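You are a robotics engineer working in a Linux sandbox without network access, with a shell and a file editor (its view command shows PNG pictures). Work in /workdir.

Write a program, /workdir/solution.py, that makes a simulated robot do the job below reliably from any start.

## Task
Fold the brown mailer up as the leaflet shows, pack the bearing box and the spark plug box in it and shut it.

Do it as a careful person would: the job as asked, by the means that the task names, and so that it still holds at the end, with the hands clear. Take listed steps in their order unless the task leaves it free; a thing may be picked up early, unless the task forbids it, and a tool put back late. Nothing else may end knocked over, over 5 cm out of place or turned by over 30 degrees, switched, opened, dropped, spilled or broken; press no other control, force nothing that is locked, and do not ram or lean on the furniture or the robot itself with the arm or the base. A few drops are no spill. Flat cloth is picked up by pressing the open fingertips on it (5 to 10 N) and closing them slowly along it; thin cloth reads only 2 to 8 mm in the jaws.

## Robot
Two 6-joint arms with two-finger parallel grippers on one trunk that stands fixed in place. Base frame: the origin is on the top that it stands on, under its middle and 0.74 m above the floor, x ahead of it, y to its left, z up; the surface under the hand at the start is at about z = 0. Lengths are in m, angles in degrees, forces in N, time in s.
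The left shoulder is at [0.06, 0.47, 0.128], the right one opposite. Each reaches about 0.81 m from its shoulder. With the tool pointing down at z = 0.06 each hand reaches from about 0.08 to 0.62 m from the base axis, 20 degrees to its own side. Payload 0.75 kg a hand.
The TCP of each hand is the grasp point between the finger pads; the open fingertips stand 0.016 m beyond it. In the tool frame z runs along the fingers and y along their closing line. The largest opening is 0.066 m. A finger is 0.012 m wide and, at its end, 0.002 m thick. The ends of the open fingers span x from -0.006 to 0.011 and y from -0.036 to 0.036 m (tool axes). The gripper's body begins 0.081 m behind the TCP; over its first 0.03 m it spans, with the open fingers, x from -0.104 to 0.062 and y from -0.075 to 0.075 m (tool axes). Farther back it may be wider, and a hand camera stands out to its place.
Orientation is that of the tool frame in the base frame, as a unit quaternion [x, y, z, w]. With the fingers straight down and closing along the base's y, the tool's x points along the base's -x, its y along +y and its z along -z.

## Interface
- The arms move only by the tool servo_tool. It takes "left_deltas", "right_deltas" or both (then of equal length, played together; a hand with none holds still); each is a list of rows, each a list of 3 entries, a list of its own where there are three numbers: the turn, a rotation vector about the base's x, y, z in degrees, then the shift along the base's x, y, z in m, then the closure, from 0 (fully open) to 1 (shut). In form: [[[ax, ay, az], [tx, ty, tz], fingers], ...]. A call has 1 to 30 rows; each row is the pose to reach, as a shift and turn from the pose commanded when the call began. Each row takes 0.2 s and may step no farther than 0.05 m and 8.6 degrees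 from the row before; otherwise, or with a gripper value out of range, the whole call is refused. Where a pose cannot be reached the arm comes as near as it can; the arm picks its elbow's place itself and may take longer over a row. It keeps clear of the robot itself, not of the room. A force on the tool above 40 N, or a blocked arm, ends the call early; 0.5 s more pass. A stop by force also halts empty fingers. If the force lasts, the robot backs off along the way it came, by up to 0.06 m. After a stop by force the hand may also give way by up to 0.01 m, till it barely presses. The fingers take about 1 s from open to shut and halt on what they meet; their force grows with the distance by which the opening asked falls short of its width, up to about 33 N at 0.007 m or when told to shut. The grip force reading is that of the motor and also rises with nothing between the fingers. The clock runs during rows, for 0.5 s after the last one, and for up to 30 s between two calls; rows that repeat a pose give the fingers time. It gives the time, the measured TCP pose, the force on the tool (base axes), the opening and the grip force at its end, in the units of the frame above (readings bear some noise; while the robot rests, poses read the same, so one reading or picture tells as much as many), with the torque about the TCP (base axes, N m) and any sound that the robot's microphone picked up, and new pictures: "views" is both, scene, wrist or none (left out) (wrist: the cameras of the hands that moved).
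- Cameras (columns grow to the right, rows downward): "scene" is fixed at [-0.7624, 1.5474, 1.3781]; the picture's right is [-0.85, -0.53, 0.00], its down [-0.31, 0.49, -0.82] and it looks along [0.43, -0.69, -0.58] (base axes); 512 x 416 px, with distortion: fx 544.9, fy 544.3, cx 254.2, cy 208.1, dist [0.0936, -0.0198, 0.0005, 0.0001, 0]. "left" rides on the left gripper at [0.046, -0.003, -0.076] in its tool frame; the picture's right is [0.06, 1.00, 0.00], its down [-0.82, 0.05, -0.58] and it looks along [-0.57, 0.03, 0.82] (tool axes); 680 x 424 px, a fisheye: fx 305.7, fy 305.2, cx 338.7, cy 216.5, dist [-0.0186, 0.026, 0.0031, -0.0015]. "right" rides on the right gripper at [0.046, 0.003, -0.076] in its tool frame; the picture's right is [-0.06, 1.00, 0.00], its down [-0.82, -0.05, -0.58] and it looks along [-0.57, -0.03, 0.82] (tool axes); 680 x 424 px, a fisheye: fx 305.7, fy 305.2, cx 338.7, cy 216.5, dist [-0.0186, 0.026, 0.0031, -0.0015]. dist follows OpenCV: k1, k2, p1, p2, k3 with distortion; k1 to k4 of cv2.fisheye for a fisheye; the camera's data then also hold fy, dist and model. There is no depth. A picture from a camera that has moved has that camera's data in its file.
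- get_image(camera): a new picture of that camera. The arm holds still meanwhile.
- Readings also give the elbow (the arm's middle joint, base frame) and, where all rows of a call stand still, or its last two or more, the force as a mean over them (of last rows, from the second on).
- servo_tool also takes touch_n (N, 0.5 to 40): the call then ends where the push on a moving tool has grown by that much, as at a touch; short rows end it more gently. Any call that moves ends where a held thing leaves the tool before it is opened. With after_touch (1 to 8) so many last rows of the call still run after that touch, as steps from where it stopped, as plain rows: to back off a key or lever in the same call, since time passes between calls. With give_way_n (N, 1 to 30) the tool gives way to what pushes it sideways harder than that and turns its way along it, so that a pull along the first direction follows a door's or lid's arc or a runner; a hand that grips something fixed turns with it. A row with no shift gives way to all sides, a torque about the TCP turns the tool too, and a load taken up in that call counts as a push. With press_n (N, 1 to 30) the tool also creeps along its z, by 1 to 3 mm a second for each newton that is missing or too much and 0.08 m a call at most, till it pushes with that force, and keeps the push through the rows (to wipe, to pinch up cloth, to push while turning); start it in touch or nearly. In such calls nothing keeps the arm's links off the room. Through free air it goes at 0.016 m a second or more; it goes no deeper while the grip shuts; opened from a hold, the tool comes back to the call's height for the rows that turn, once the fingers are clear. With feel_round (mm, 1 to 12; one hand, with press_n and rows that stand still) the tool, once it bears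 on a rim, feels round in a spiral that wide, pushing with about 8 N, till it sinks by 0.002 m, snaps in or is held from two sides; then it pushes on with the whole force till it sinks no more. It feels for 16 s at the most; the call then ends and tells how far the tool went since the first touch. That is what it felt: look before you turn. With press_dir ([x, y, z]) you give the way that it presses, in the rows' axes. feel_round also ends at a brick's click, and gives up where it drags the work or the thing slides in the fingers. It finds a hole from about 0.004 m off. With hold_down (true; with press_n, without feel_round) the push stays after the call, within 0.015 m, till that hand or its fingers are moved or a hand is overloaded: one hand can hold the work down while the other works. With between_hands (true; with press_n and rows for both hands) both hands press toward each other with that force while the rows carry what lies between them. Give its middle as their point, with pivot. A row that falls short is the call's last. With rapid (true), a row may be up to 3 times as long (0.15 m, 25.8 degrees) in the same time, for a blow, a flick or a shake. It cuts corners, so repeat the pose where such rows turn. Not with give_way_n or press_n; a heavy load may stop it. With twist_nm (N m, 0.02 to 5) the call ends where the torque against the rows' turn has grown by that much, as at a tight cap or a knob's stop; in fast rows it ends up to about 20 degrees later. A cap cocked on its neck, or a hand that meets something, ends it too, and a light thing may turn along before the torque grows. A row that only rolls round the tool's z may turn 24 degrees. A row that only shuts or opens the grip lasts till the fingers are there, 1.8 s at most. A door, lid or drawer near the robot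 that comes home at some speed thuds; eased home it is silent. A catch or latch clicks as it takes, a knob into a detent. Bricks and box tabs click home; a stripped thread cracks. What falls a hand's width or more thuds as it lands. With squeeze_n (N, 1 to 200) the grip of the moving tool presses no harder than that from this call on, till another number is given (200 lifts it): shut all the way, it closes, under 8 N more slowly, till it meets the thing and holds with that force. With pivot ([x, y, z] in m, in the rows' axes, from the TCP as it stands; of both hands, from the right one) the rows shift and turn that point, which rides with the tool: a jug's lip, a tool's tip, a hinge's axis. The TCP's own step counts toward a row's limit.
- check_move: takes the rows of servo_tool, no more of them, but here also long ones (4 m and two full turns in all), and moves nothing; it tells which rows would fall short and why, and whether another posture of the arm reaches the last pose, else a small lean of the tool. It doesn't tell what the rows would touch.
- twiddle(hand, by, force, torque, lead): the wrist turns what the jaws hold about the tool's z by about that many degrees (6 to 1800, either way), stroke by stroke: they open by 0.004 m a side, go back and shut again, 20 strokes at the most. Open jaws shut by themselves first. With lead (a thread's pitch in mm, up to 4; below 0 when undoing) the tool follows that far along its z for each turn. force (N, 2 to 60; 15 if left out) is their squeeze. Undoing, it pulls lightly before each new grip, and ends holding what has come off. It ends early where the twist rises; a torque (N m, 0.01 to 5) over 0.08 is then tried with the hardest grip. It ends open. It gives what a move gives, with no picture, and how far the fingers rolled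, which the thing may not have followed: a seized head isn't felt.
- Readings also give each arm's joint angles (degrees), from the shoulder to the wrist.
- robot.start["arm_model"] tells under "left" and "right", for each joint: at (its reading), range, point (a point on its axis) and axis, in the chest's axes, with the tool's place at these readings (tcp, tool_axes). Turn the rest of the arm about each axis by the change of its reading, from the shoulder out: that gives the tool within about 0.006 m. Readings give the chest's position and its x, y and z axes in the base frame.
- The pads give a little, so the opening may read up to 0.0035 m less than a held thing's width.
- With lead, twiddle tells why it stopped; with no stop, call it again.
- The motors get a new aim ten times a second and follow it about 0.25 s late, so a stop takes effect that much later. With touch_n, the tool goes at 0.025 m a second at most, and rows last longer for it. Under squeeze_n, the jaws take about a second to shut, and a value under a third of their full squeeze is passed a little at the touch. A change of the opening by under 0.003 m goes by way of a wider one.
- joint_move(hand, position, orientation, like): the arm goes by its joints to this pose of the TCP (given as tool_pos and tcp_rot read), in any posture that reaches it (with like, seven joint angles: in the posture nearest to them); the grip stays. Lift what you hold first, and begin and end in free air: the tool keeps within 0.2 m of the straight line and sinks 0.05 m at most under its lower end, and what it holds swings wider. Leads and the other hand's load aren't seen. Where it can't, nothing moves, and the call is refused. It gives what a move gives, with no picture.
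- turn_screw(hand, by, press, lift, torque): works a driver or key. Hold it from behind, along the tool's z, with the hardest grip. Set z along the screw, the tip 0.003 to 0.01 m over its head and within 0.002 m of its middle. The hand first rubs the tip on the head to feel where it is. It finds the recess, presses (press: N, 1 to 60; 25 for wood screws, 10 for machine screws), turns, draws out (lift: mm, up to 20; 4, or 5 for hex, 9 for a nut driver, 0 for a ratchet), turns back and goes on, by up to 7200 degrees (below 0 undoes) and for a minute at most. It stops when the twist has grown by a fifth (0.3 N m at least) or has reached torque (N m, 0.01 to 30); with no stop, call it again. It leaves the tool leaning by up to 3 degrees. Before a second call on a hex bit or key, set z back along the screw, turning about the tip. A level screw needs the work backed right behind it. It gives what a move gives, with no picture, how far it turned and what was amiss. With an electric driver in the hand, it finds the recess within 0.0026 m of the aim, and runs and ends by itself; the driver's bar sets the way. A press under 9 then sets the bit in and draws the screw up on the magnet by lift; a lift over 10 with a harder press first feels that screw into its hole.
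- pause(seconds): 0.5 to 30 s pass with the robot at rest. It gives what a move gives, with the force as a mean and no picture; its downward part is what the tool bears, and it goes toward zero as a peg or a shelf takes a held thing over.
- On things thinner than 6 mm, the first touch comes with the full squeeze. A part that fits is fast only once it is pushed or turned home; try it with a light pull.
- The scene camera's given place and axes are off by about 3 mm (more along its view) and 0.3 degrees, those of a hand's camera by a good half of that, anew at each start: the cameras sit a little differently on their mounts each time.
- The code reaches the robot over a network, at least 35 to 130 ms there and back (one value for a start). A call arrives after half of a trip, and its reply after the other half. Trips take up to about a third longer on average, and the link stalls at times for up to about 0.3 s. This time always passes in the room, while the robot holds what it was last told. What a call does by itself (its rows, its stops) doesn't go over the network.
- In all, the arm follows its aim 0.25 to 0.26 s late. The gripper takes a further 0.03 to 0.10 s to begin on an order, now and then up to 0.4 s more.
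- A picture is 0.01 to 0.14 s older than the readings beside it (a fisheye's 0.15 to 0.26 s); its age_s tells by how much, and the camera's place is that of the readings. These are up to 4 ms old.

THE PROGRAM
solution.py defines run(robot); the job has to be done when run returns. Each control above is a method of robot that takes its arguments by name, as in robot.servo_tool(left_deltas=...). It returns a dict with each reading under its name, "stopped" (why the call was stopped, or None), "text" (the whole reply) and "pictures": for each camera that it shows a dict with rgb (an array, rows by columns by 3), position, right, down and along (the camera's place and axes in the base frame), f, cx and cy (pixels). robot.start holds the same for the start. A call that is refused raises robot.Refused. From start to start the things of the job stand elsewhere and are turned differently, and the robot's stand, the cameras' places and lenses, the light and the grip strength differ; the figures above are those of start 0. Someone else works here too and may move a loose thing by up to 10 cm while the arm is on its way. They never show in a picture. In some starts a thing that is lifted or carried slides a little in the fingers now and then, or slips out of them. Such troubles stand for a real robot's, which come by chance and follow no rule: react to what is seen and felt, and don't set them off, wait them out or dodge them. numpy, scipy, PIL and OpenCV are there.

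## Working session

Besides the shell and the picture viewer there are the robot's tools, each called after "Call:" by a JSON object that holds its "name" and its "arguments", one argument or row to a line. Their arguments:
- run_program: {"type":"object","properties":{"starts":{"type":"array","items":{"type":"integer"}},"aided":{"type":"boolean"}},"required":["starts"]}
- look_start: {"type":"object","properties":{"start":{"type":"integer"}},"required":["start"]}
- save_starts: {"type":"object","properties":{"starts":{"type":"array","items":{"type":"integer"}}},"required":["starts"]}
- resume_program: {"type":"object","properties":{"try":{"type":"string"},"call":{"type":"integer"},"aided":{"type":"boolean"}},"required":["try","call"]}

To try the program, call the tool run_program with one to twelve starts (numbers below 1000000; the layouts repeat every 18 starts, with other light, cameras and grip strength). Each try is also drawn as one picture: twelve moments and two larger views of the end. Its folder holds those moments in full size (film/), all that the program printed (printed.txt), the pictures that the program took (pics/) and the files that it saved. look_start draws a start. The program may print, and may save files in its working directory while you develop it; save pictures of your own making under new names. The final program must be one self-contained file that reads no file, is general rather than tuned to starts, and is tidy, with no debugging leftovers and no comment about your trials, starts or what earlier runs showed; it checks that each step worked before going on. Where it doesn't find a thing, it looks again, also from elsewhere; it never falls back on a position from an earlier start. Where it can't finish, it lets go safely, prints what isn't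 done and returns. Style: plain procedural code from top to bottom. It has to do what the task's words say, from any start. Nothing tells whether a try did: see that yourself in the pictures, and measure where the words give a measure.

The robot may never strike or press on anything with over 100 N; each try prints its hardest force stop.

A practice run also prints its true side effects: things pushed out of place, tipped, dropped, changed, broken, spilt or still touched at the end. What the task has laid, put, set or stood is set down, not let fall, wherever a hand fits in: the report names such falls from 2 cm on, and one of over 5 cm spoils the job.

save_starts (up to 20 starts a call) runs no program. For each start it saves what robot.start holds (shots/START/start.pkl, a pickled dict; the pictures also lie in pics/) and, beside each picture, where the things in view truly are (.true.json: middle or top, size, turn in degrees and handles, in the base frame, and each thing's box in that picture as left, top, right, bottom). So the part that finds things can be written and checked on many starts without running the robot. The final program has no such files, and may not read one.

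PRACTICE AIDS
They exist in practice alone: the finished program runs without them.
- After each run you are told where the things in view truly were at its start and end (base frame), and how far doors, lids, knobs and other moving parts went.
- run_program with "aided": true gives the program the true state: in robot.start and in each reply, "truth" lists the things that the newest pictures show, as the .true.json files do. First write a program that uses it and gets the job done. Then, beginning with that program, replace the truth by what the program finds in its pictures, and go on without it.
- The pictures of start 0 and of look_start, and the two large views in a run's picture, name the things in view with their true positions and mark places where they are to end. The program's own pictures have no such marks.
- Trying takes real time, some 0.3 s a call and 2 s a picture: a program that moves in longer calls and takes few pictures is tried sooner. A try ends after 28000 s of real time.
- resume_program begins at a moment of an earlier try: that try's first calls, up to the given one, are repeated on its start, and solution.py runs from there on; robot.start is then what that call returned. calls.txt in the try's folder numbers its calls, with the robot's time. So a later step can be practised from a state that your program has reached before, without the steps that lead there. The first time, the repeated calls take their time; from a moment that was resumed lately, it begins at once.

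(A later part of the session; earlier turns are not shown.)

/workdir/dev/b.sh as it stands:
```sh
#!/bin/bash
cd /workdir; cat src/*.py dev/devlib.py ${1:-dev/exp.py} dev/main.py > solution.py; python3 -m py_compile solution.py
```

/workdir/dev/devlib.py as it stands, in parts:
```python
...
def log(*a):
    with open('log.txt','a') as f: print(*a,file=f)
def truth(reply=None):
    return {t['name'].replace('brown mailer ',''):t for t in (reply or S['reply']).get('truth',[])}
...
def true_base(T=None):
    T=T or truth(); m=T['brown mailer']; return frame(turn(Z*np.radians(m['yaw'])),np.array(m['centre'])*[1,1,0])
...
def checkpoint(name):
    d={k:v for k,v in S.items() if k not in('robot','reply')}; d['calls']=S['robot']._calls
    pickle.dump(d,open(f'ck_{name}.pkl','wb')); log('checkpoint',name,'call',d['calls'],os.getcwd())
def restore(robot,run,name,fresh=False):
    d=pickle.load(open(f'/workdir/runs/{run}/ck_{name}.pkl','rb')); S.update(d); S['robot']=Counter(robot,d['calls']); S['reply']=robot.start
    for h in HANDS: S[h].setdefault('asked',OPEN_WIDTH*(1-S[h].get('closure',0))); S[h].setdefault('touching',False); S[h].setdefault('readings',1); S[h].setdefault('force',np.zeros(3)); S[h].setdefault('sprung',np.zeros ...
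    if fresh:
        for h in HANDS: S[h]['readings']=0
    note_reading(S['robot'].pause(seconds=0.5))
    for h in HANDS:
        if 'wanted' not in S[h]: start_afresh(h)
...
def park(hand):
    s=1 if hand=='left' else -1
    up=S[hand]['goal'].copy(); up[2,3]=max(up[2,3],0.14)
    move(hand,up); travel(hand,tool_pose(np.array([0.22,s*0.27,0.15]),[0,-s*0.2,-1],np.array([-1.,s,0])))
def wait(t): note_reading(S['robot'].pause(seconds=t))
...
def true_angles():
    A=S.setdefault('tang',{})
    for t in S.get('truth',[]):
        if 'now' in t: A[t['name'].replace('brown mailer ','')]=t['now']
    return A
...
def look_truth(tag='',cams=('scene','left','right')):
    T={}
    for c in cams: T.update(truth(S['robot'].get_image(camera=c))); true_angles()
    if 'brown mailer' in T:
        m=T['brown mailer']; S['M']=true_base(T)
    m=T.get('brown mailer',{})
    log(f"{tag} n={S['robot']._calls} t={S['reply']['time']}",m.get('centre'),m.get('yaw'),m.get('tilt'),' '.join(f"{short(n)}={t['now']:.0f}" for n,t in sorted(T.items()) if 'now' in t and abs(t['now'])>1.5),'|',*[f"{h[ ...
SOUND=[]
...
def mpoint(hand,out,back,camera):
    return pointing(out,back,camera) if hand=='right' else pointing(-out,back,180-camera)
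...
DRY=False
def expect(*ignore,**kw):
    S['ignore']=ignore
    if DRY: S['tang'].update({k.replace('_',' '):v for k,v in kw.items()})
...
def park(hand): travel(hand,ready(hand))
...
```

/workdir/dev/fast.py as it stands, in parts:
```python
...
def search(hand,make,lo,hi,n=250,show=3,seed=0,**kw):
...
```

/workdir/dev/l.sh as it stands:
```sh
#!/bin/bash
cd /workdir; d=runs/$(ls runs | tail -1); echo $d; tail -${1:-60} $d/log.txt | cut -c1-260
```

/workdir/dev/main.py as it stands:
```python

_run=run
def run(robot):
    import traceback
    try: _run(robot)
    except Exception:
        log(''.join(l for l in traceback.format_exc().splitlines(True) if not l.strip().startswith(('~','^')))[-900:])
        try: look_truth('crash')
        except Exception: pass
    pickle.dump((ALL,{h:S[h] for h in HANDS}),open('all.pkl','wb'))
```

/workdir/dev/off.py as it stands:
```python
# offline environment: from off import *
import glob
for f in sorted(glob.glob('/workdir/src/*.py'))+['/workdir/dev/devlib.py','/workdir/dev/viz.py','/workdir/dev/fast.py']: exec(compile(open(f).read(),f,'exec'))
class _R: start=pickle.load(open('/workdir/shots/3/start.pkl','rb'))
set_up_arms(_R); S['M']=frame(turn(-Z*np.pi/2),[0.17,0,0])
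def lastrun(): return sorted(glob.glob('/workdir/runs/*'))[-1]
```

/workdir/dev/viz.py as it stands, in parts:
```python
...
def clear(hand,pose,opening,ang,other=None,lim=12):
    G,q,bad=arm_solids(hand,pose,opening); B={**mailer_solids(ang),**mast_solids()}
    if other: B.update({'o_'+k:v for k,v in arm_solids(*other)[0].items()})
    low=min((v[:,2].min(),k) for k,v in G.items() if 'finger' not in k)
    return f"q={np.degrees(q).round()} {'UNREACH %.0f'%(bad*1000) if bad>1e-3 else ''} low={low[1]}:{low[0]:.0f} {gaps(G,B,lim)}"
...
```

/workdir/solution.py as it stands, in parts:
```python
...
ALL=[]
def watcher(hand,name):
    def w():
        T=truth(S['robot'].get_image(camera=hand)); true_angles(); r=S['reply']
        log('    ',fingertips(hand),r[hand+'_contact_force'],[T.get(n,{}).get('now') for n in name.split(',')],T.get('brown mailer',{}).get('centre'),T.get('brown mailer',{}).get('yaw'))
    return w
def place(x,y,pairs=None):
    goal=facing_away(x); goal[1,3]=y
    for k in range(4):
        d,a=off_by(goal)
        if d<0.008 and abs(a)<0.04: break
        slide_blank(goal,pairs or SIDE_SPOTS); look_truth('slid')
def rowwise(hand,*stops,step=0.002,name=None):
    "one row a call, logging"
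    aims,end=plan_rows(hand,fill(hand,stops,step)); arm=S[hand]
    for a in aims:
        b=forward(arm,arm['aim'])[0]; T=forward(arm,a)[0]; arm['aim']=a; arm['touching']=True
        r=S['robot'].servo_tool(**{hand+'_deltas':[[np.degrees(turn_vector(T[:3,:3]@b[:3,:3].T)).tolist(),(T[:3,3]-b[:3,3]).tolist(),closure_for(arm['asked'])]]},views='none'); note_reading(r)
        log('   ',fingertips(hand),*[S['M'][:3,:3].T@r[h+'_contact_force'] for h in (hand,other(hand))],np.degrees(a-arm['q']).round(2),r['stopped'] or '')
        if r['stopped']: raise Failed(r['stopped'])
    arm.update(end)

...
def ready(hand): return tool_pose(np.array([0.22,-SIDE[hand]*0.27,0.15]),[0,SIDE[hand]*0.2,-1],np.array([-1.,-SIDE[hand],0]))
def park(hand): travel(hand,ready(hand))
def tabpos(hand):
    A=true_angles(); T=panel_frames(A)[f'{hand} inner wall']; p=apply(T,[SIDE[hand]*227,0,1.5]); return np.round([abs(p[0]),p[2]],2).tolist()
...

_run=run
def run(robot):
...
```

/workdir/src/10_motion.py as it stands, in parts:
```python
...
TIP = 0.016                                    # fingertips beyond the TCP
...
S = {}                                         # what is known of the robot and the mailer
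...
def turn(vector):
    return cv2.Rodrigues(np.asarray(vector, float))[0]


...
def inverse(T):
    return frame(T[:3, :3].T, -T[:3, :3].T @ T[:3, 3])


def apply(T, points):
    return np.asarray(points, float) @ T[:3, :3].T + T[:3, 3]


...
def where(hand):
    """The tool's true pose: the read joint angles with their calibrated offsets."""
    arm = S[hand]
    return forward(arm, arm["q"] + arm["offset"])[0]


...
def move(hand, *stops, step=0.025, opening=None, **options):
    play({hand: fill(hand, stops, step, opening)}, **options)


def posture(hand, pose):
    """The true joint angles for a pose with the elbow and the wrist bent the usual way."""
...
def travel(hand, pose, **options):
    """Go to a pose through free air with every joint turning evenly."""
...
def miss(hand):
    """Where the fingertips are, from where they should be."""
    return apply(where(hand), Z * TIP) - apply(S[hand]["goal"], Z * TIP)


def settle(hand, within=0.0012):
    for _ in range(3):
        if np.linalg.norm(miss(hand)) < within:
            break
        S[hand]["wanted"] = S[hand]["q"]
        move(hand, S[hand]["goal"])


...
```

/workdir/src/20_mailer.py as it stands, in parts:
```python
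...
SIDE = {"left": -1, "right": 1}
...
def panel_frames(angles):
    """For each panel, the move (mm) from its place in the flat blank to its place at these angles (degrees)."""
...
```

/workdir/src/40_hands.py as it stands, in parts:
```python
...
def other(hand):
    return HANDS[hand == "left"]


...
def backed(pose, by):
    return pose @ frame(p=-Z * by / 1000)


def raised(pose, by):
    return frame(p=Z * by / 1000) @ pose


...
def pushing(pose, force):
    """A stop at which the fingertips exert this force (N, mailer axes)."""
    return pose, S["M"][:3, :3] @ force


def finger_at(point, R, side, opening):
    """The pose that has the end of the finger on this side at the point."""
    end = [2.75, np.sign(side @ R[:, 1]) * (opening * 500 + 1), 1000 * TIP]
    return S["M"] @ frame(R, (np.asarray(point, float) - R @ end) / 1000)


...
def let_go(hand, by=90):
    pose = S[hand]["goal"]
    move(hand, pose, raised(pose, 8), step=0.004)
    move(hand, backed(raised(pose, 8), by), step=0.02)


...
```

```bash
cd /workdir; cat dev/shut_exp.py dev/exp.py dev/dry.py dev/fast.py
```

```text
def wlog(h,t=''):
    if DRY: return
    S['robot'].get_image(camera='scene'); true_angles(); S['robot'].get_image(camera=h); A=true_angles(); r=S['reply']; m=truth({'truth':S['truth']}).get('brown mailer',{})
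    log(t,'tip',fingertips(h),'F',(S['M'][:3,:3].T@r[h+'_contact_force']).round(),{short(n):A.get(n) for n in('front wall','back wall','lid','tuck flap','left lid wing','right lid wing')},'op',round(r[h+'_opening']*1000,1),r[h+'_finger_force'],m.get('centre'),m.get('yaw'),*SOUND); SOUND.clear()
def bend_tuck(h):
    A=dict(true_angles()); W=lambda t='': wlog(h,t); l0=A['lid']
    def at(a,d=18): return tuck_pose(h,{**A,'lid':l0+(90-A['back wall']-l0-3)*min(a/60,1)},a,20,15,1,d)
    travel(h,backed(at(0),70),opening=0.04); move(h,at(0),step=0.012); settle(h)
    expect('tuck')
    move(h,at(0),opening=0.004,rest=4)
    move(h,*[at(a) for a in (15,30,45,60,75,90,100)],step=0.01); W('bent')
    wait(5); move(h,at(85),at(70),at(55),step=0.01,opening=0.012); move(h,at(55),opening=0.03,rest=2)
    expect(tuck_flap=55); move(h,backed(at(55),60),step=0.015); W('off')
def bend_wing(h):
    A=dict(true_angles()); W=lambda t='': wlog(h,t); s=SIDE[h]; n=f'{h} lid wing'; l0=A['lid']; a0=A[n]
    def at(a): return wing_grasp(h,{**A,'lid':l0+(90-A['back wall']-l0-6)*min((a-a0)/30,1)},a,30,1)
    travel(h,backed(at(a0),70),opening=0.04); move(h,at(a0),step=0.012); settle(h)
    expect(n,lid=0)
    move(h,at(a0),opening=0.004,rest=4)
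    move(h,*[at(a) for a in (20,35,50,65,80,95,115)],step=0.01); W('bent')
    wait(3); move(h,at(95),at(80),at(65),step=0.01,opening=0.012); move(h,at(65),opening=0.03,rest=2)
    expect(**{n:60}); move(h,backed(at(65),70),step=0.015); W('off')
def flatten_wing(h):
    A=dict(true_angles()); W=lambda t='': wlog(h,t); s=SIDE[h]; n=f'{h} lid wing'
    R=mpoint(h,55,5,0)
    def at(a,f=3,off=0): return pushing(wing_pose(h,A,a,R,0.064,(120,175),off),panel_frames({**A,n:a})[n][:3,2]*f)
    st=at(A[n],0,15)
    travel(h,backed(st[0],70),opening=0.064); move(h,st,step=0.012); W('at'); expect(n)
    for seg in ((65,75,90),(105,125)): move(h,*[at(a) for a in seg],step=0.006); W(seg)
    def pinch(op): return (finger_at(apply(panel_frames(A)['lid'],[s*46,172,-1]),R,Y,op),np.zeros(3),op)
    move(h,pinch(0.045),pinch(0.016),step=0.003,rest=4); W('pinch')
    wait(5); move(h,pinch(0.064),step=0.005,rest=3); W('open')
    move(h,backed(S[h]['goal'],90),step=0.012); expect(**{n:100}); W('off')
def shut(h):
    o=other(h); s=SIDE[h]; A=dict(true_angles()); W=lambda t='': wlog(h,t)
    expect(o+' wall top',o+' outer',o+' inner',o+' front ear',o+' back ear')
    P=tip_at((-91*s,-8,66),mpoint(o,45,0,0),opening=0.06)
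    travel(o,backed(P,60),opening=0.06); move(o,backed(P,10),step=0.012); settle(o); move(o,P,pushing(P,-Z*18),step=0.003); wlog(o,'held')
    bend_tuck(h); park(h); A=dict(true_angles()); checkpoint('t')
    def at(l,a,f,off=0):
        t=np.clip(l/70,0,1); R=mpoint(h,24+4*t,3-48*t,-55-7*t); T=panel_frames({**A,'back wall':84,'lid':l,'tuck flap':a})['tuck flap']
        return pushing(tip_at(apply(T,[-30*s,256,-off]),R,T[:3,2]),T[:3,2]*f)
    l0=A['lid']+A['back wall']-84; a0=A['tuck flap']
    travel(h,backed(at(l0,a0,0,15)[0],50),opening=0); move(h,at(l0,a0,0,15),step=0.012); expect('tuck')
    for l,a in ((l0,a0+20),(20,95),(40,100),(58,100),(73,97)):
        move(h,at(l,a,7),step=0.005); W((l,a))
    checkpoint('i')
    expect('tuck',lid=73,tuck_flap=90)
    move(h,at(73,90,0),at(73,80,0,12),step=0.004); W('off')
    R=mpoint(h,20,-5,-60)
    def top(l,f,off=0):
        T=panel_frames({**A,'back wall':84,'lid':l})['lid']; return pushing(tip_at(apply(T,[0,208,-off]),R,T[:3,2]),T[:3,2]*f)
    move(h,raised(S[h]['goal'],70),top(60,0,15),step=0.012); expect('lid','tuck')
    for l,f in ((73,3),(85,8),(96,10),(97,15)):
        move(h,top(l,f),step=0.004); W(l)
    wait(5); move(h,top(96,0),top(96,0,15),top(96,0,60),step=0.005); W('off')
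    let_go(o); park(o); park(h)
def run(robot):
    restore(robot,'058_start7','c',True); look_truth('start')
    for h in ('right','left'):
        o=other(h)
        expect(o); hold_wall(o); expect()
        bend_wing(h); park(h); flatten_wing(h); park(h)
        expect(o);release_wall(o); park(o); look_truth(h); checkpoint(h)
    shut('left'); look_truth('shut'); wait(20); look_truth('later'); checkpoint('c')
def wlog(h,t=''):
    if DRY: return
    S['robot'].get_image(camera='scene'); true_angles(); S['robot'].get_image(camera=h); A=true_angles(); r=S['reply']; m=truth({'truth':S['truth']}).get('brown mailer',{})
    log(t,'tip',fingertips(h),'F',(S['M'][:3,:3].T@r[h+'_contact_force']).round(),{short(n):A.get(n) for n in('front wall','back wall','lid','tuck flap','left lid wing','right lid wing')},'op',round(r[h+'_opening']*1000,1),r[h+'_finger_force'],m.get('centre'),m.get('yaw'),*SOUND); SOUND.clear()
def run(robot):
    restore(robot,'061_start7','t',False); look_truth('start',('scene',))
    h='left'; o=other(h); s=SIDE[h]; A=dict(true_angles()); W=lambda t='': (wlog(h,t),DRY or log('      holder',fingertips(o)))
    def R(phi): return turn(X*np.radians(phi))@mpoint(h,25,0,0)
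    def on(l,phi,op,f=(0,0,0),up=0,v=215):
        T=panel_frames({'back wall':84,'lid':l})['lid']
        return (*pushing(finger_at(apply(T,[-20*s,v+up,-1]),R(phi),Y+Z,op),T[:3,:3]@f),op)
    def vee(l,up=0,f=(0,-3,1.5)): return on(l,l-6-10,0.037,f,up)
    l0=max(A['lid']+A['back wall']-84,15)
    st=vee(l0,70,(0,0,0))
    travel(h,st[0],opening=0.037); move(h,vee(l0,50,(0,0,0)),step=0.012); settle(h); expect('tuck','lid')
    move(h,vee(l0+5,20,(0,-2,0)),step=0.005); W('half')
    for l in (25,40,56,66,74):
        move(h,vee(l),step=0.005); W(l)
    checkpoint('i')
    move(h,on(74,40,0.04,(0,0,2)),on(76,20,0.058,(0,0,2)),step=0.004); W('turned')
    for l,f in ((85,5),(96,8),(97,14)):
        move(h,on(l,20,0.058,(0,0,f),v=212),step=0.004); W(l)
    wait(5); move(h,on(96,20,0.058,v=212),step=0.005); move(h,backed(S[h]['goal'],60),step=0.008); W('off')
    let_go(o); park(o); park(h)
    look_truth('shut'); wait(20); look_truth('later'); checkpoint('c')
# dry run of dev/exp.py (or argv[1]): clearance along every path
from off import *
import off, inspect
G=off.__dict__
LIM=float(os.environ.get('LIM',10))
def rooms(T,o,B,TB=np.eye(4),slope=True,near=14):
    Gr=gripper(o); rel=inverse(TB)@T; out={}
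    def weigh(d,p):
        r=np.hypot(TIP*1000-p[:,2],np.maximum(0,np.abs(p[:,1])-o*500)) if slope else np.full(len(p),99.)
        return np.where(r[:,None]<near,99,d*np.maximum(1,60/np.maximum(r,1))[:,None])
    a=weigh(B.sd(apply(rel,Gr.pts)),Gr.pts); p=apply(inverse(rel),B.pts); b=weigh(Gr.sd(p),p)
    for j,n in enumerate(B.names):
        i=a[:,j].argmin(); bb=b[B.own==j]; k=bb.min(0).argmin()
        out[n]=min((a[i,j],Gr.names[Gr.own[i]]),(bb[:,k].min(),Gr.names[k]))
    if slope:
        z=weigh(apply(T,Gr.pts)[:,2:3],Gr.pts)[:,0]; out['bench']=(z.min(),Gr.names[Gr.own[z.argmin()]])
    return out
def dplay(paths,**kw):
    for hand,path in paths.items():
        arm=S[hand]; q=arm['wanted']+arm['offset']; W={}; q5=99; lim=(99,0); op=arm['asked']
        caller=[f for f in inspect.stack()[1:] if f.function not in('move','travel')][0]
        for k,(pose,f,op) in enumerate(path):
            q,bad=solve_joints(arm,pose,q,calm=0.015)
            if bad>0.004: print('UNREACH',hand,caller.function,caller.lineno,k,len(path),np.degrees(q).round()); raise SystemExit
            q5=min(q5,abs(np.degrees(q[4]))); l=np.degrees(np.minimum(q-arm['limits'][0],arm['limits'][1]-q)); lim=min(lim,(l.min(),l.argmin()+1))
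            if k%2 and k<len(path)-1: continue
            T=to_mm(pose); oh=other(hand)
            R=rooms(T,op,world(S['tang'])); d=min((v,n) for n,v in rooms(T,op,gripper(S[oh]['asked']),to_mm(S[oh]['goal']),False).items()); R['*'+d[1]]=d[0]
            pts=apply(inverse(S['M']),forward(arm,q)[1])*1000; fa=world(S['tang']).sd(np.linspace(pts[2],pts[4],12)).min(0)-30; R['~'+world(S['tang']).names[fa.argmin()]]=(fa.min(),'forearm')
            for n,(d,p) in R.items():
                if d<W.get(n,(LIM,))[0] and not any(i in n for i in S.get('ignore',())): W[n]=(d,p,round(100*(k+1)/len(path)))
        arm.update(goal=pose,force=f,wanted=q-arm['offset'],q=q-arm['offset'],asked=op,opening=op)
        msg=' '.join(f'{p}/{short(n)}:{d:.0f}@{k}' for n,(d,p,k) in sorted(W.items(),key=lambda x:x[1])[:3])+(f' q5={q5:.0f}' if q5<17 else '')+(f' lim{lim[1]}={lim[0]:.0f}' if lim[0]<10 else '')
        if msg or os.environ.get('ALL'): print(hand[0],caller.function,caller.lineno,msg,np.degrees(q).round().astype(int))
def drestore(robot,run,name,fresh=False):
    S.update(pickle.load(open(f'/workdir/runs/{run}/ck_{name}.pkl','rb'))); S['truth']=[]
    for h in HANDS: S[h].setdefault('asked',OPEN_WIDTH*(1-S[h].get('closure',0)))
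nop=lambda *a,**k:None
G.update(play=dplay,restore=drestore,look_truth=nop,wait=nop,checkpoint=nop,log=nop,watcher=lambda *a:nop,snap=nop,settle=nop,DRY=True)
exec(compile(open(sys.argv[1] if len(sys.argv)>1 else '/workdir/dev/exp.py').read(),'exp','exec'),G)
G['run'](None)
# DEV fast clearance
class Body:
    def __init__(s,parts):
        s.names=list(parts); H=[_hull(v) for v in parts.values()]
        s.eq=[np.unique(h.equations.round(5),axis=0) for h,_,_ in H]; P_=[np.unique((p/3).round()*3,axis=0) if False else p[::2] for _,p,_ in H]
        s.pts=np.concatenate(P_+[v for v in parts.values()]); s.own=np.concatenate([[k]*len(p) for k,p in enumerate(P_)]+[[k]*len(v) for k,v in enumerate(parts.values())])
        s.E=np.concatenate(s.eq).astype(np.float32); s.cut=np.cumsum([0]+[len(e) for e in s.eq])[:-1]
    def sd(s,p): return np.maximum.reduceat(p.astype(np.float32)@s.E[:,:3].T+s.E[:,3],s.cut,axis=1)
_G={}
def gripper(o):
    o=round(o*1000)
    if o not in _G: _G[o]=Body(grip_parts(o))
    return _G[o]
_W={}
def world(ang):
    k=(tuple(sorted(ang.items())),S['M'].round(4).tobytes())
    if k not in _W: _W[k]=Body({**mailer_solids(ang),**mast_solids()})
    return _W[k]
def room(T,o,B,TB=np.eye(4),near=14,slope=True):
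    "least clearance of the gripper at T (mm, mailer frame) from body B; near the fingertips it is scaled up"
    G=gripper(o); rel=inverse(TB)@T
    def weigh(d,p):
        r=np.hypot(TIP*1000-p[:,2],np.maximum(0,np.abs(p[:,1])-o*500)) if slope else np.full(len(p),99.)
        return np.where(r[:,None]<near,99,d*np.maximum(1,60/np.maximum(r,1))[:,None])
    a=weigh(B.sd(apply(rel,G.pts)),G.pts); p=apply(inverse(rel),B.pts); b=weigh(G.sd(p),p)
    i,j=np.unravel_index(a.argmin(),a.shape); k,l=np.unravel_index(b.argmin(),b.shape)
    out=min((a[i,j],G.names[G.own[i]]+'/'+B.names[j]),(b[k,l],G.names[l]+'/'+B.names[B.own[k]]))
    if slope:
        z=weigh(apply(T,G.pts)[:,2:3],G.pts)[:,0]; out=min(out,(z.min(),G.names[G.own[z.argmin()]]+'/bench'))
    return out
natural=posture
def judge(hand,states,q5min=20):
    "states: (pose, opening, angles, other pose or None, other opening)"
    worst=(99,''); q=None; Q=[]
    for pose,o,ang,op,oo in states:
        T=to_mm(pose); worst=min(worst,room(T,o,world(ang)))
        if op is not None:
            d,n=room(T,o,gripper(oo),to_mm(op),slope=False); worst=min(worst,(d*0.7,n+'*'))
    if worst[0]<S.get('floor',-99): return worst,None
    for pose,*_ in states:
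        q,bad=natural(hand,pose) if q is None else solve_joints(S[hand],pose,q); Q.append(np.degrees(q).round())
        lim=np.degrees(np.minimum(q-S[hand]['limits'][0],S[hand]['limits'][1]-q)).min()
        worst=min(worst,(-bad*1e4 if bad>1e-3 else 99,'reach'),(lim*1.5,'limit'),((abs(np.degrees(q[4]))-q5min)*1.5+10,'straight'))
    return worst,Q
def search(hand,make,lo,hi,n=250,show=3,seed=0,**kw):
    rng=np.random.default_rng(seed); lo,hi=np.array(lo,float),np.array(hi,float); res=[]; S['floor']=-99
    for k in range(n):
        if k<n//2: x=rng.uniform(lo,hi)
        else: x=np.clip(res[rng.integers(min(4,len(res)))][1]+rng.normal(size=len(lo))*(hi-lo)*0.08*(1.1-k/n)*2,lo,hi)
        x=x.round(); w,Q=judge(hand,make(*x),**kw); res.append((w,x,Q)); res.sort(key=lambda r:-r[0][0])
        if len(res)>6: S['floor']=res[5][0][0]
    S['floor']=-99
    for w,x,Q in res[:show]: print(f'{w[0]:.1f} {w[1]}',x,Q and Q[0],Q and Q[-1])
    return res[0][1]
```

```bash
cd /workdir; cat > dev/exp.py <<'EOF'
def wlog(h,t=''):
    if DRY: return
    S['robot'].get_image(camera='scene'); true_angles(); S['robot'].get_image(camera=h); A=true_angles(); r=S['reply']; m=truth({'truth':S['truth']}).get('brown mailer',{})
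    M=true_base(truth({'truth':S['truth']})) if m else S['M']; F=panel_frames(A); op=r[h+'_opening']
    ends=sorted((1000*apply(inverse(M)@where(h),[0.00275,k*(op/2+0.001),TIP]) for k in(-1,1)),key=lambda p:p[1])
    log(t,'B',apply(inverse(F['tuck flap']),ends[0])-[0,229.2,0],'A',apply(inverse(F['lid']),ends[1])-[0,229.2,0],'miss',S['M'][:3,:3].T@miss(h)*1000,'F',(S['M'][:3,:3].T@r[h+'_contact_force']).round(),[A.get(n) for n in('front wall','back wall','lid','tuck flap','left lid wing','right lid wing')],m.get('centre'),m.get('yaw'),*SOUND); SOUND.clear()
def run(robot):
    restore(robot,'061_start7','t',False); look_truth('start',('scene',))
    h='left'; o=other(h); s=SIDE[h]; A=dict(true_angles()); W=lambda t='': wlog(h,t)
    def R(phi): return turn(X*np.radians(phi))@mpoint(h,25,0,0)
    def B(l,a,f=3.8,off=0,d=38,psi=45,op=0.056):
        T=panel_frames({'back wall':84,'lid':l,'tuck flap':a})['tuck flap']
        return (*pushing(finger_at(apply(T,[-20*s,229.2+d,-2-off]),R(l-96+psi),-Y,op),T[:3,2]*f),op)
    def on(l,phi,f=0,op=0.062,v=184,off=0):
        T=panel_frames({'back wall':84,'lid':l})['lid']
        return (*pushing(finger_at(apply(T,[-20*s,v,-2-off]),R(phi),Y,op),T[:3,2]*f),op)
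    l0=A['lid']+A['back wall']-84; a0=A['tuck flap']
    st=B(l0,a0,0,12,d=44,psi=55)
    travel(h,backed(st[0],50),opening=0.056); move(h,st,step=0.012); settle(h); W('at'); expect('tuck','lid')
    move(h,B(l0+3,a0+15,2,d=44,psi=52),B(22,80,d=42,psi=48),step=0.004); W(80)
    for l,a in ((26,100),(40,100),(55,100),(66,100),(76,100)):
        move(h,B(l,a),step=0.005); W((l,a))
    checkpoint('i')
    for l,phi,f in ((80,15,4),(88,5,6),(96,0,8),(97,0,14)):
        move(h,on(l,phi,f),step=0.004); W(l)
    wait(5); move(h,on(96,0),step=0.005); move(h,backed(S[h]['goal'],60),step=0.008); W('off')
    let_go(o); park(o); park(h)
    look_truth('shut'); wait(20); look_truth('later'); checkpoint('c')
EOF
cd dev && python3 dry.py; cd .. && dev/b.sh
```

```text
Traceback (most recent call last):
  File "/workdir/dev/dry.py", line 41, in <module>
    G['run'](None)
    ~~~~~~~~^^^^^^
  File "exp", line 19, in run
  File "/workdir/src/10_motion.py", line 262, in travel
    raise Failed(f"the {hand} hand cannot reach {pose[:3, 3].round(3)}")
off.Failed: the left hand cannot reach [0.3 0.  0.3]
```

```bash
cd /workdir/dev; cat off.py; cat > t18.py <<'EOF'
from off import *
S.update(pickle.load(open('/workdir/runs/061_start7/ck_t.pkl','rb')))
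h='left'; s=-1
print(S['M'][:3,3], S['tang'])
for dx in (0,-0.04):
  M=S['M'].copy(); S['M'][0,3]+=dx
  for out in (15,25,35):
    for l,a,psi in ((8,47,55),(15,47,50),(26,47,50),(26,100,45),(50,100,45),(76,100,45)):
        R=turn(X*np.radians(l-96+psi))@mpoint(h,out,0,0)
        T=panel_frames({'back wall':84,'lid':l,'tuck flap':a})['tuck flap']
        P=finger_at(apply(T,[-20*s,229.2+40,-2]),R,-Y,0.056)
        q,bad=posture(h,P); print(dx,out,l,a,psi,np.degrees(q).round(),round(bad*1000,1))
  S['M']=M
EOF
python3 t18.py
```

```text
# offline environment: from off import *
import glob
for f in sorted(glob.glob('/workdir/src/*.py'))+['/workdir/dev/devlib.py','/workdir/dev/viz.py','/workdir/dev/fast.py']: exec(compile(open(f).read(),f,'exec'))
class _R: start=pickle.load(open('/workdir/shots/3/start.pkl','rb'))
set_up_arms(_R); S['M']=frame(turn(-Z*np.pi/2),[0.17,0,0])
def lastrun(): return sorted(glob.glob('/workdir/runs/*'))[-1]
[0.3 0.  0. ] {'right front ear': 89.5, 'left inner wall': 97.9, 'right wall top': 84.4, 'right inner wall': 94.9, 'right outer wall': 89.6, 'left wall top': 81.4, 'left outer wall': 89.6, 'front wall': 85.3, 'left back ear': 89.5, 'right back ear': 89.5, 'left front ear': 89.5, 'left lid wing': 94.2, 'back wall': 83.7, 'tuck flap': 47.3, 'lid': 11.4, 'right lid wing': 96.5}
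0 15 8 47 55 [ 50.  52.  20.  36. 115. -26.] 19.9
0 15 15 47 50 [ 52.  64.   3.  40. 123. -17.] 3.4
0 15 26 47 50 [ 57.  37.  46.  25.  97. -32.] 0.0
0 15 26 100 45 [ 55.  39.  51.  29.  93. -34.] 0.0
0 15 50 100 45 [ 66.  24.  76.   9.  67. -31.] 0.0
0 15 76 100 45 [ 78.  20.  94. -26.  46.  -4.] 0.0
0 25 8 47 55 [ 48.  44.  37.  41. 101. -31.] 0.0
0 25 15 47 50 [ 50.  38.  47.  39.  95. -34.] 0.0
0 25 26 47 50 [ 54.  28.  63.  31.  82. -38.] 0.0
0 25 26 100 45 [ 53.  31.  66.  35.  80. -41.] 0.0
0 25 50 100 45 [ 64.  19.  87.  16.  54. -38.] 0.0
0 25 76 100 45 [ 76.  16. 104. -27.  31.  -4.] 0.0
0 35 8 47 55 [ 46.  34.  57.  47.  86. -39.] 0.0
0 35 15 47 50 [ 48.  30.  64.  45.  82. -41.] 0.0
0 35 26 47 50 [ 52.  22.  76.  39.  70. -45.] 0.0
0 35 26 100 45 [ 51.  25.  79.  44.  69. -49.] 0.0
0 35 50 100 45 [ 61.  15.  97.  29.  42. -50.] 0.0
0 35 76 100 45 [ 73.  13. 112. -27.  16.  -5.] 0.0
-0.04 15 8 47 55 [ 53.  48.  27.  37. 110. -25.] 0.0
-0.04 15 15 47 50 [ 55.  41.  40.  34. 104. -28.] 0.0
-0.04 15 26 47 50 [ 60.  31.  56.  25.  91. -30.] 0.0
-0.04 15 26 100 45 [ 59.  33.  61.  29.  88. -33.] 0.0
-0.04 15 50 100 45 [ 70.  21.  81.   8.  64. -26.] 0.0
-0.04 15 76 100 45 [ 83.  19.  96. -28.  48.   2.] 0.0
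-0.04 25 8 47 55 [ 51.  35.  52.  41.  93. -33.] 0.0
-0.04 25 15 47 50 [ 53.  31.  59.  39.  89. -34.] 0.0
-0.04 25 26 47 50 [ 58.  23.  71.  31.  77. -36.] 0.0
-0.04 25 26 100 45 [ 57.  26.  75.  35.  75. -39.] 0.0
-0.04 25 50 100 45 [ 68.  16.  92.  15.  51. -33.] 0.0
-0.04 25 76 100 45 [ 82.  14. 106. -32.  33.   5.] 0.0
-0.04 35 8 47 55 [ 50.  28.  68.  47.  81. -40.] 0.0
-0.04 35 15 47 50 [ 51.  24.  73.  46.  77. -41.] 0.0
-0.04 35 26 47 50 [ 57.  17.  83.  39.  65. -43.] 0.0
-0.04 35 26 100 45 [ 55.  21.  86.  44.  64. -48.] 0.0
-0.04 35 50 100 45 [ 66.  12. 101.  27.  38. -44.] 0.0
-0.04 35 76 100 45 [ 79.  11. 114. -39.  18.  11.] 0.0
```

```bash
cd /workdir; python3 - <<'EOF'
s=open('dev/exp.py').read()
s=s.replace("def R(phi): return turn(X*np.radians(phi))","def R(phi): return turn(X*np.radians(max(phi,-25)))")
s=s.replace("travel(h,backed(st[0],50),opening=0.056)","travel(h,raised(st[0],40),opening=0.056)")
open('dev/exp.py','w').write(s)
EOF
cd dev && python3 dry.py; cd .. && dev/b.sh
```

```text
(no output)
```

Call:
{"name": "resume_program", "arguments": {
  "try": "runs/061_start7",
  "call": 750,
  "aided": true
}}

```text
start 7: the program ran to its end; ended at 1375 s after 56 calls; force stops 0; side effects: none; picture: runs/064_start7/film.png
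truly, at the start (base frame, m): brown mailer middle [0.175, 0.055, 0.002], turned 107.0 degrees; bearing box middle [0.296, 0.347, 0.009], turned -43.0 degrees; brown mailer inside top [0.171, 0.053, 0.003], turned 107.0 degrees; spark plug box middle [0.167, -0.367, 0.011], turned 121.0 degrees; brown mailer left front ear middle [0.291, -0.03, 0.002], turned to -0.0 degrees (shut 90.0, open 0.0); brown mailer left wall top middle [0.222, -0.098, 0.002], turned to 0.0 degrees (shut 90.0, open 0.0); brown mailer left inner wall middle [0.232, -0.131, 0.002], turned to 0.0 degrees (shut 90.0, open 0.0); brown mailer left outer wall middle [0.211, -0.065, 0.002], turned to -0.0 degrees (shut 90.0, open 0.0); brown mailer right front ear middle [0.224, 0.19, 0.002], turned to -0.0 degrees (shut 90.0, open 0.0); brown mailer front wall middle [0.259, 0.08, 0.002], turned to 0.0 degrees (shut 90.0, open 0.0); brown mailer left back ear middle [0.126, -0.081, 0.002], turned to 0.0 degrees (shut 90.0, open 0.0); brown mailer right wall top middle [0.128, 0.207, 0.002], turned to 0.0 degrees (shut 90.0, open 0.0); brown mailer right outer wall middle [0.138, 0.174, 0.002], turned to -0.0 degrees (shut 90.0, open 0.0); brown mailer right inner wall middle [0.118, 0.24, 0.002], turned to 0.0 degrees (shut 90.0, open 0.0); brown mailer back wall middle [0.09, 0.029, 0.002], turned to -0.0 degrees (shut 90.0, open 0.0); brown mailer left lid wing middle [0.038, -0.097, 0.002], turned to 0.0 degrees (shut 90.0, open 0.0)
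truly, at the end (base frame, m): bearing box middle [0.296, 0.347, 0.009], turned -43.0 degrees; spark plug box middle [0.167, -0.367, 0.011], turned 121.0 degrees; brown mailer left wall top middle [0.266, 0.097, 0.065], turned to 81.3 degrees (shut 90.0, open 0.0); brown mailer right wall top middle [0.251, -0.083, 0.065], turned to 84.4 degrees (shut 90.0, open 0.0); brown mailer left front ear middle [0.232, 0.1, 0.034], turned to 89.5 degrees (shut 90.0, open 0.0); brown mailer left outer wall middle [0.266, 0.1, 0.033], turned to 89.6 degrees (shut 90.0, open 0.0); brown mailer right outer wall middle [0.251, -0.086, 0.033], turned to 89.5 degrees (shut 90.0, open 0.0); brown mailer left inner wall middle [0.266, 0.093, 0.035], turned to 97.9 degrees (shut 90.0, open 0.0); brown mailer right inner wall middle [0.251, -0.079, 0.034], turned to 94.9 degrees (shut 90.0, open 0.0); brown mailer left lid wing middle [0.273, 0.087, 0.039], turned to 94.2 degrees (shut 90.0, open 0.0); brown mailer lid middle [0.265, 0.007, 0.062], turned to 97.2 degrees (shut 90.0, open 0.0); brown mailer front wall middle [0.2, 0.012, 0.033], turned to 85.2 degrees (shut 90.0, open 0.0); brown mailer tuck flap middle [0.208, 0.011, 0.032], turned to 81.6 degrees (shut 90.0, open 0.0); brown mailer back wall middle [0.317, 0.002, 0.033], turned to 85.1 degrees (shut 90.0, open 0.0)
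truly, parts that move: brown mailer left front ear turns from 90 (shut) to 0 (open) degrees: -0 at the start, -0 to 89.5 on the way, 89.5 at the end; brown mailer left wall top turns from 90 (shut) to 0 (open) degrees: 0 at the start, 0 to 81.4 on the way, 81.3 at the end; brown mailer left inner wall turns from 90 (shut) to 0 (open) degrees: 0 at the start, 0 to 97.9 on the way, 97.9 at the end; brown mailer left outer wall turns from 90 (shut) to 0 (open) degrees: -0 at the start, -0 to 89.6 on the way, 89.6 at the end; brown mailer right front ear turns from 90 (shut) to 0 (open) degrees: -0 at the start, -0 to 89.5 on the way, 89.5 at the end; brown mailer front wall turns from 90 (shut) to 0 (open) degrees: 0 at the start, 0 to 85.3 on the way, 85.2 at the end; brown mailer left back ear turns from 90 (shut) to 0 (open) degrees: 0 at the start, 0 to 89.5 on the way, 89.5 at the end; brown mailer right wall top turns from 90 (shut) to 0 (open) degrees: 0 at the start, 0 to 84.4 on the way, 84.4 at the end
```

```bash
cd /workdir; dev/l.sh
```

```text
runs/064_start7
start n=752 t=1297.3 [0.259, 0.006, 0.002] -95.0 0 bw=84 fw=85 llw=94 lwt=81 lid=11 rbe=90 rfe=90 riw=95 rlw=96 row=90 rwt=84 tf=47 | l:[-1.   0.5  0.2] r:[-0.7 -4.5 -6.9]
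at B [ 21.   39.  -12.4] A [ 20.9   6.1 -27.8] miss [ 1.   1.2 -5.7] F [16. 16.  6.] [85.3, 83.7, 11.7, 49.7, 94.2, 96.5] [0.259, 0.006, 0.002] -95.0
80 B [19.8 33.6 -0.9] A [ 19.4 -34.9  -5.7] miss [-0.4  0.5 -7.2] F [7. 6. 3.] [85.3, 83.7, 27.0, 81.6, 94.2, 96.5] [0.259, 0.006, 0.002] -95.0
(26, 100) B [19.5 33.3 -0.2] A [ 19.  -49.2  -4.1] miss [-0.7  1.  -4.6] F [8. 6. 6.] [85.3, 83.7, 29.7, 101.7, 94.2, 96.5] [0.259, 0.006, 0.002] -95.0
(40, 100) B [18.1 37.5  0.2] A [ 17.5 -51.   -2.7] miss [-2.2  4.6 -5.2] F [9. 8. 5.] [85.3, 83.7, 40.9, 106.3, 94.2, 96.5] [0.259, 0.006, 0.002] -95.0
(55, 100) B [17.1 39.2 -0.2] A [ 16.6 -51.1  -1.7] miss [-3.1  5.5 -4. ] F [3. 2. 1.] [85.3, 84.0, 54.7, 107.1, 94.2, 96.5] [0.259, 0.006, 0.002] -95.0
(66, 100) B [17.8 39.9 -0.7] A [ 17.9 -49.5  -1.3] miss [-2.1  5.3 -1.5] F [7. 3. 4.] [85.3, 84.0, 64.7, 106.7, 94.2, 96.5] [0.259, 0.006, 0.002] -95.0
(76, 100) B [17.7 39.9 -1.4] A [ 17.7 -48.5  -1.1] miss [-2.3  4.6 -0.3] F [-1. -1.  1.] [85.2, 84.0, 74.6, 106.2, 94.2, 96.5] [0.259, 0.006, 0.002] -95.0
checkpoint i call 778 /workdir/runs/064_start7
80 B [17.5 30.  -8.1] A [ 18.4 -47.4  -1. ] miss [-2.   0.2 -2.6] F [-3. -0.  0.] [85.2, 84.8, 80.0, 91.9, 94.2, 96.5] [0.259, 0.006, 0.002] -95.0
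88 B [ 15.8   7.1 -15.8] A [ 16.4 -46.2  -0.6] miss [-3.9 -1.6 -7.4] F [-6. -2.  1.] [85.2, 85.2, 92.4, 85.6, 94.2, 96.5] [0.259, 0.006, 0.002] -95.0
96 B [ 16.3  -2.5 -16.9] A [ 16.5 -46.3  -0.8] miss [-3.6 -0.3 -3.7] F [-8. -5.  6.] [85.2, 85.2, 97.2, 81.6, 94.2, 96.5] [0.259, 0.006, 0.002] -95.0
97 B [ 15.6  -2.2 -16.7] A [ 16.5 -46.5  -0.5] miss [-3.9 -0.2 -3. ] F [ 8.  4. 19.] [85.2, 85.2, 97.3, 81.5, 94.2, 96.5] [0.259, 0.006, 0.002] -95.0
off B [ -4.1 -56.  -21.5] A [ -3.9 -49.5 -54.1] miss [ 0.4  0.5 -4.5] F [9. 4. 1.] [85.2, 85.2, 97.2, 81.6, 94.2, 96.5] [0.259, 0.007, 0.002] -95.0
shut n=802 t=1353.9 [0.258, 0.007, 0.002] -95.0 0 bw=85 fw=85 lbe=90 lfe=90 liw=98 llw=94 low=90 lwt=81 lid=97 rbe=90 rfe=90 riw=95 rlw=96 row=90 rwt=84 tf=82 | l:[-1.7 -0.4  2. ] r:[-0.1  1.3 -0.8]
later n=806 t=1374.7 None None None bw=85 fw=85 lfe=90 liw=98 llw=94 low=90 lwt=81 lid=97 riw=95 row=90 rwt=84 tf=82 | l:[-1.2 -0.5  2.8] r:[0.3 1.5 0.1]
checkpoint c call 806 /workdir/runs/064_start7
```

View /workdir/runs/064_start7/film.png

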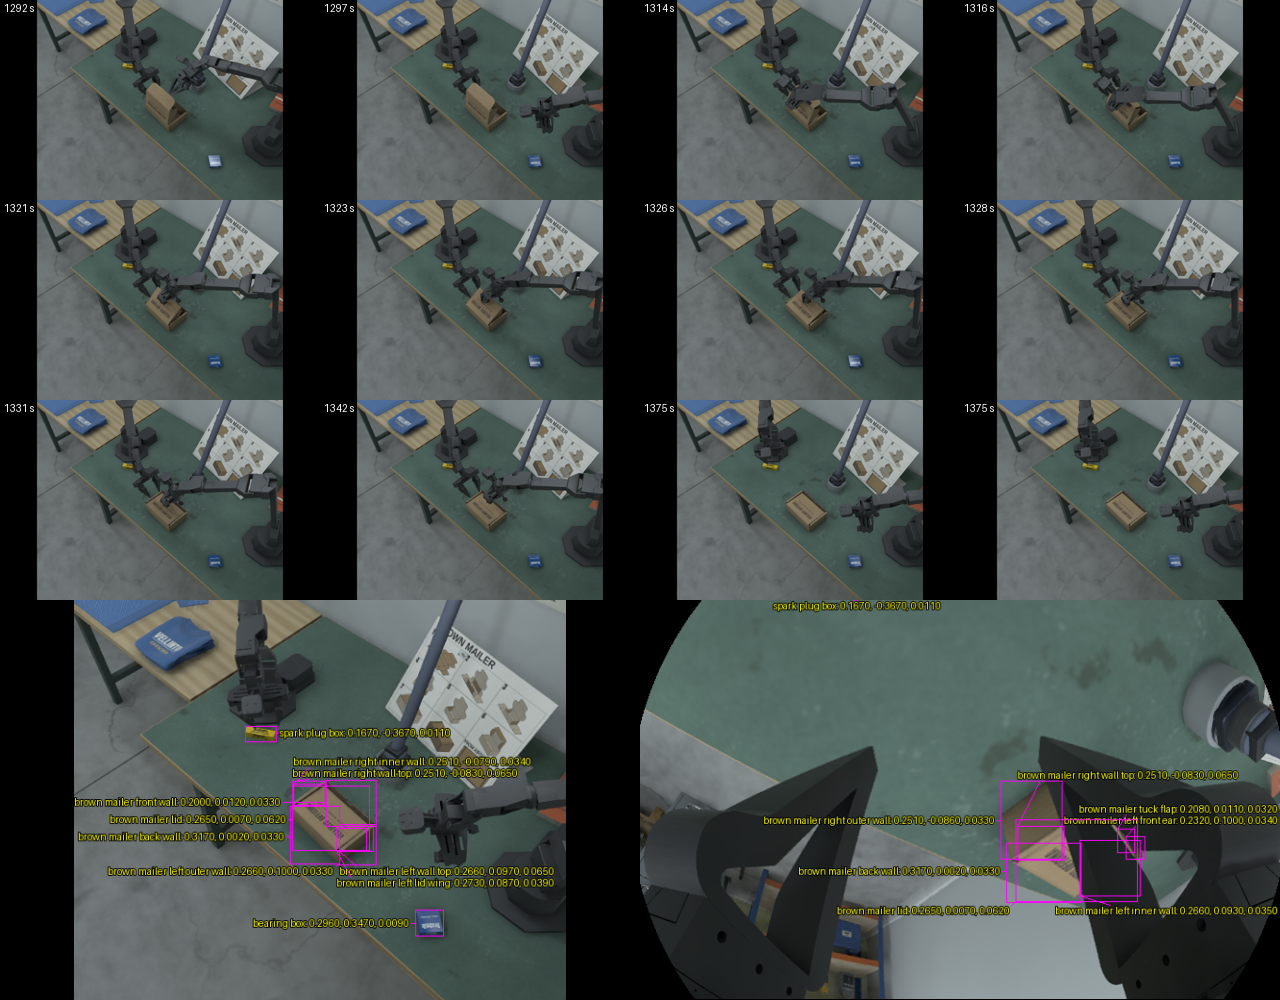

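```bash
cd /workdir; cp dev/exp.py dev/close_exp.py; ex(){ echo "#### $1"; python3 - "$1" <<'EOF'
import sys,re
s=open(f'/workdir/runs/{sys.argv[1]}/solution.py').read()
i=s.index('_run=run'); 
# exp part: after devlib
j=max(s.rfind(k,0,i) for k in ('def rowwise','def place(','def watcher','def tabpos','def park(hand): travel'))
t=s[j:i]; t=t[t.index('\n'):]
m=re.search(r'\n(def |[A-Z])',t); print(t[m.start():])
EOF
}; for r in 041_start7 042_start7 043_start7 044_start7 046_start7; do ex $r; done
```

```text
#### 041_start7

def run(robot):
    restore(robot,'032_start7','a',True); look_truth('start',('scene',))
    hold_down('left',8,13,pointing(-19,-27,268),17); checkpoint('h')
    out=unit([0.33,0.944,0]); S['watch']=W=watcher('right','right lid wing,lid,back wall')
    lift_edge('right','lid',(98,216.5),out,X,40,14,2); W(); del S['watch']; checkpoint('b')
    a=true_angles()['lid']
    if a>5:
        R=facing(out,40,X); spot=np.array([100,216,0])-out*24
        def at(w,l,f,d=0):
            T=panel_frames({'back wall':w,'lid':l})['lid']; return pushing(finger_at(apply(T,spot+out*d),R,out,0.064),T[:3,2]*f)
        move('right',raised(at(0,0,0,45)[0],4),opening=0.064,step=0.01); W()
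        move('right',at(0,1,0,30),at(0,1,0,0),step=0.004); W()
        for w in (0,15,30,45,60,70):
            move('right',at(w,a+8,3),step=0.006); W()
        wait(5); move('right',at(50,a+4,1),at(30,a,0),step=0.008); step_away('right',out-Z*0.3,40); look_truth('free')
    let_go('left'); park('left'); park('right'); look_truth('parked'); checkpoint('c')


#### 042_start7

def run(robot):
    restore(robot,'041_start7','c',True); look_truth('start')
    place(0.215,0.05); park('left'); park('right'); checkpoint('a')
    hold_down('right',-26,21,pointing(22,20,96),18); checkpoint('h')
    S['watch']=W=watcher('left','front wall,left front ear')
    edge=(-65,-119.5)
    lift_edge('left','front wall',edge,-Y,facing(-Y,28,X),48,16,5,0); W(); del S['watch']; checkpoint('b')
    a=true_angles()['front wall']
    if a>10:
        R=facing(-Y,38,X)
        at=lambda w,f,d=18: hook_stop('front wall',edge,-Y,R,{'front wall':w},d,f)
        move('left',frame(p=S['M'][:3,:3]@[0,-0.02,0])@at(a,0)[0],at(a,0),step=0.005); W()
        for w in (40,65,90,120,150):
            move('left',at(w,8),step=0.005); W()
        wait(6); move('left',at(120,4),at(90,0),at(65,0),step=0.008); W(); move('left',backed(S['left']['goal'],60)); look_truth('free')
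    let_go('right'); park('left'); park('right'); look_truth('parked'); checkpoint('c')


#### 043_start7

def run(robot):
    restore(robot,'042_start7','c',True); look_truth('start')
    hold_down('right',150,0,pointing(44,0,0),18,0.064); checkpoint('h')
    W=watcher('left','back wall,lid,front wall'); out=unit([-0.33,0.944,0])
    def ang(w,l): return {'back wall':w,'lid':l}
    def drag(w,l,R,f,d=0):
        T=panel_frames(ang(w,l))['lid']; way=R[:,2] if R[:,2]@T[:3,2]<0 else T[:3,:3]@-out
        return pushing(tip_at(apply(T,[-104,215,0])+way*20+Y*(8+d),R,-Y),-Y*f)
    def face(w,l,spot,R,f):
        n='lid' if spot[1]>119.6 else 'back wall'; T=panel_frames(ang(w,l))[n]; return pushing(tip_at(apply(T,[*spot,0]),R,T[:3,2]),T[:3,2]*f)
    R=pointing(-20,28,94); R2=pointing(-12,32,94)
    st=drag(28,12,R,0,12)
    travel('left',backed(st[0],50),opening=0); move('left',st,step=0.01); W()
    for st in (drag(30,20,R,2),drag(55,26,R,2),face(80,26,(-85,190),R,2),face(95,18,(-50,140),R2,3),face(105,14,(0,110),R2,5),face(125,12,(0,110),R2,5),face(150,12,(0,110),R2,7)):
        move('left',st,step=0.007); W()
    wait(6); look_truth('over',('scene',))
    move('left',*[face(w,12,(0,110),R2,f) for w,f in ((130,4),(110,2),(90,0),(70,0))],step=0.008); W()
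    move('left',backed(S['left']['goal'],70)); look_truth('free')
    let_go('right'); park('left'); park('right'); look_truth('parked'); checkpoint('c')
    for k in range(3): wait(30); look_truth('later')


#### 044_start7

def mpoint(hand,out,back,camera):
    return pointing(out,back,camera) if hand=='right' else pointing(-out,back,180-camera)
def ear(hand,end,top=153):
    s=SIDE[hand]; name=f'{hand} {end} ear'; A0=dict(true_angles()); W=watcher(hand,f'{name},{end} wall,lid,{hand} lid wing')
    a,b=(((52,24,89),(53,-24,89)) if end=='back' else ((52,-15,120),(48,15,80)))
    def at(ang,f,off=0):
        t=np.clip((ang+7)/160,0,1); R=mpoint(hand,*(np.array(a)*(1-t)+np.array(b)*t))
        T=panel_frames({**A0,name:ang})[name]
        return pushing(tip_at(apply(T,[127*s,74 if end=='back' else -74,-off]),R,T[:3,2]),T[:3,2]*f)
    st=at(-7,0,14)
    travel(hand,backed(st[0],70),opening=0); move(hand,st,step=0.012); W()
    for seg in ((0,15,30),(45,60,75),(90,105,120),(135,top)):
        move(hand,*[at(x,3) for x in seg],step=0.006); W()
    wait(5); W()
    move(hand,at(130,1.5),at(110,0),at(90,0),at(75,0),step=0.008); W()
    move(hand,backed(S[hand]['goal'],70)); W()
def run(robot):
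    restore(robot,'043_start7','c',True); look_truth('start')
    place(0.25,0); look_truth('placed'); checkpoint('p')
    for hand in ('right','left'):
        o=other(hand); park(hand)
        hold_down(o,-26*SIDE[hand],0,mpoint(o,12,-17,88),18)
        ear(hand,'back'); ear(hand,'front'); look_truth('ears')
        park(hand); let_go(o); park(o)
    look_truth('parked'); checkpoint('c')


#### 046_start7

def erect(hand,end):
    s=SIDE[hand]; name=end+' wall'; W=watcher(hand,'front wall,back wall,lid')
    R=mpoint(hand,50,40,100) if end=='back' else mpoint(hand,12,-32,-80)
    spot=(75*s,97 if end=='back' else -100)
    st=push_stops(name,spot,R,[{name:a} for a in (50,70,80,92)],0)
    travel(hand,backed(st[0][0],70),opening=0); move(hand,st[0],step=0.012); W()
    expect(**{name:90})
    move(hand,*st[1:-1],pushing(st[-1][0],Y*(-2 if end=='back' else 2)),step=0.005); W()
    expect(**{name:84})
    move(hand,*st[::-1],step=0.008); W(); move(hand,backed(st[0][0],70))
def run(robot):
    restore(robot,'044_start7','c',True); look_truth('start')
    h='right'; s=1; o='left'
    hold_down(o,-10*s,-5,mpoint(o,20,-8,100),18)
    erect(h,'front'); park(h); erect(h,'back'); park(h); look_truth('erect'); checkpoint('e')
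    flap=f'{h} inner wall'; W=S['watch']=watcher(h,f'{h} outer wall,{h} wall top,{h} inner wall')
    R=facing(s*X,22,-Y)@turn(Y*np.radians(10)); log(R); expect('inner','bench')
    lift_edge(h,flap,(224.5*s,0),s*X,R,50,15,4,0); W()
    del S['watch']; checkpoint('l')
    R=facing(s*X,38,-Y)@turn(Y*np.radians(5)); expect('inner')
    def st(o,al,f,depth=18): return hook_stop(flap,(224.5*s,0),s*X,R,side_angles(h,o,al/5,al*0.8),depth,f)
    move(h,st(2,20,0,-12),step=0.008); W()
    for x in ((2,22,0),(10,40,3),(30,52,3),(50,58,3),(70,62,3)):
        move(h,st(*x),step=0.006); W()
    wait(4); look_truth('up',('scene',))
    move(h,st(55,52,1),st(40,42,0),st(25,32,0),step=0.008); W()
    move(h,backed(S[h]['goal'],50)); look_truth('free'); checkpoint('c')
```

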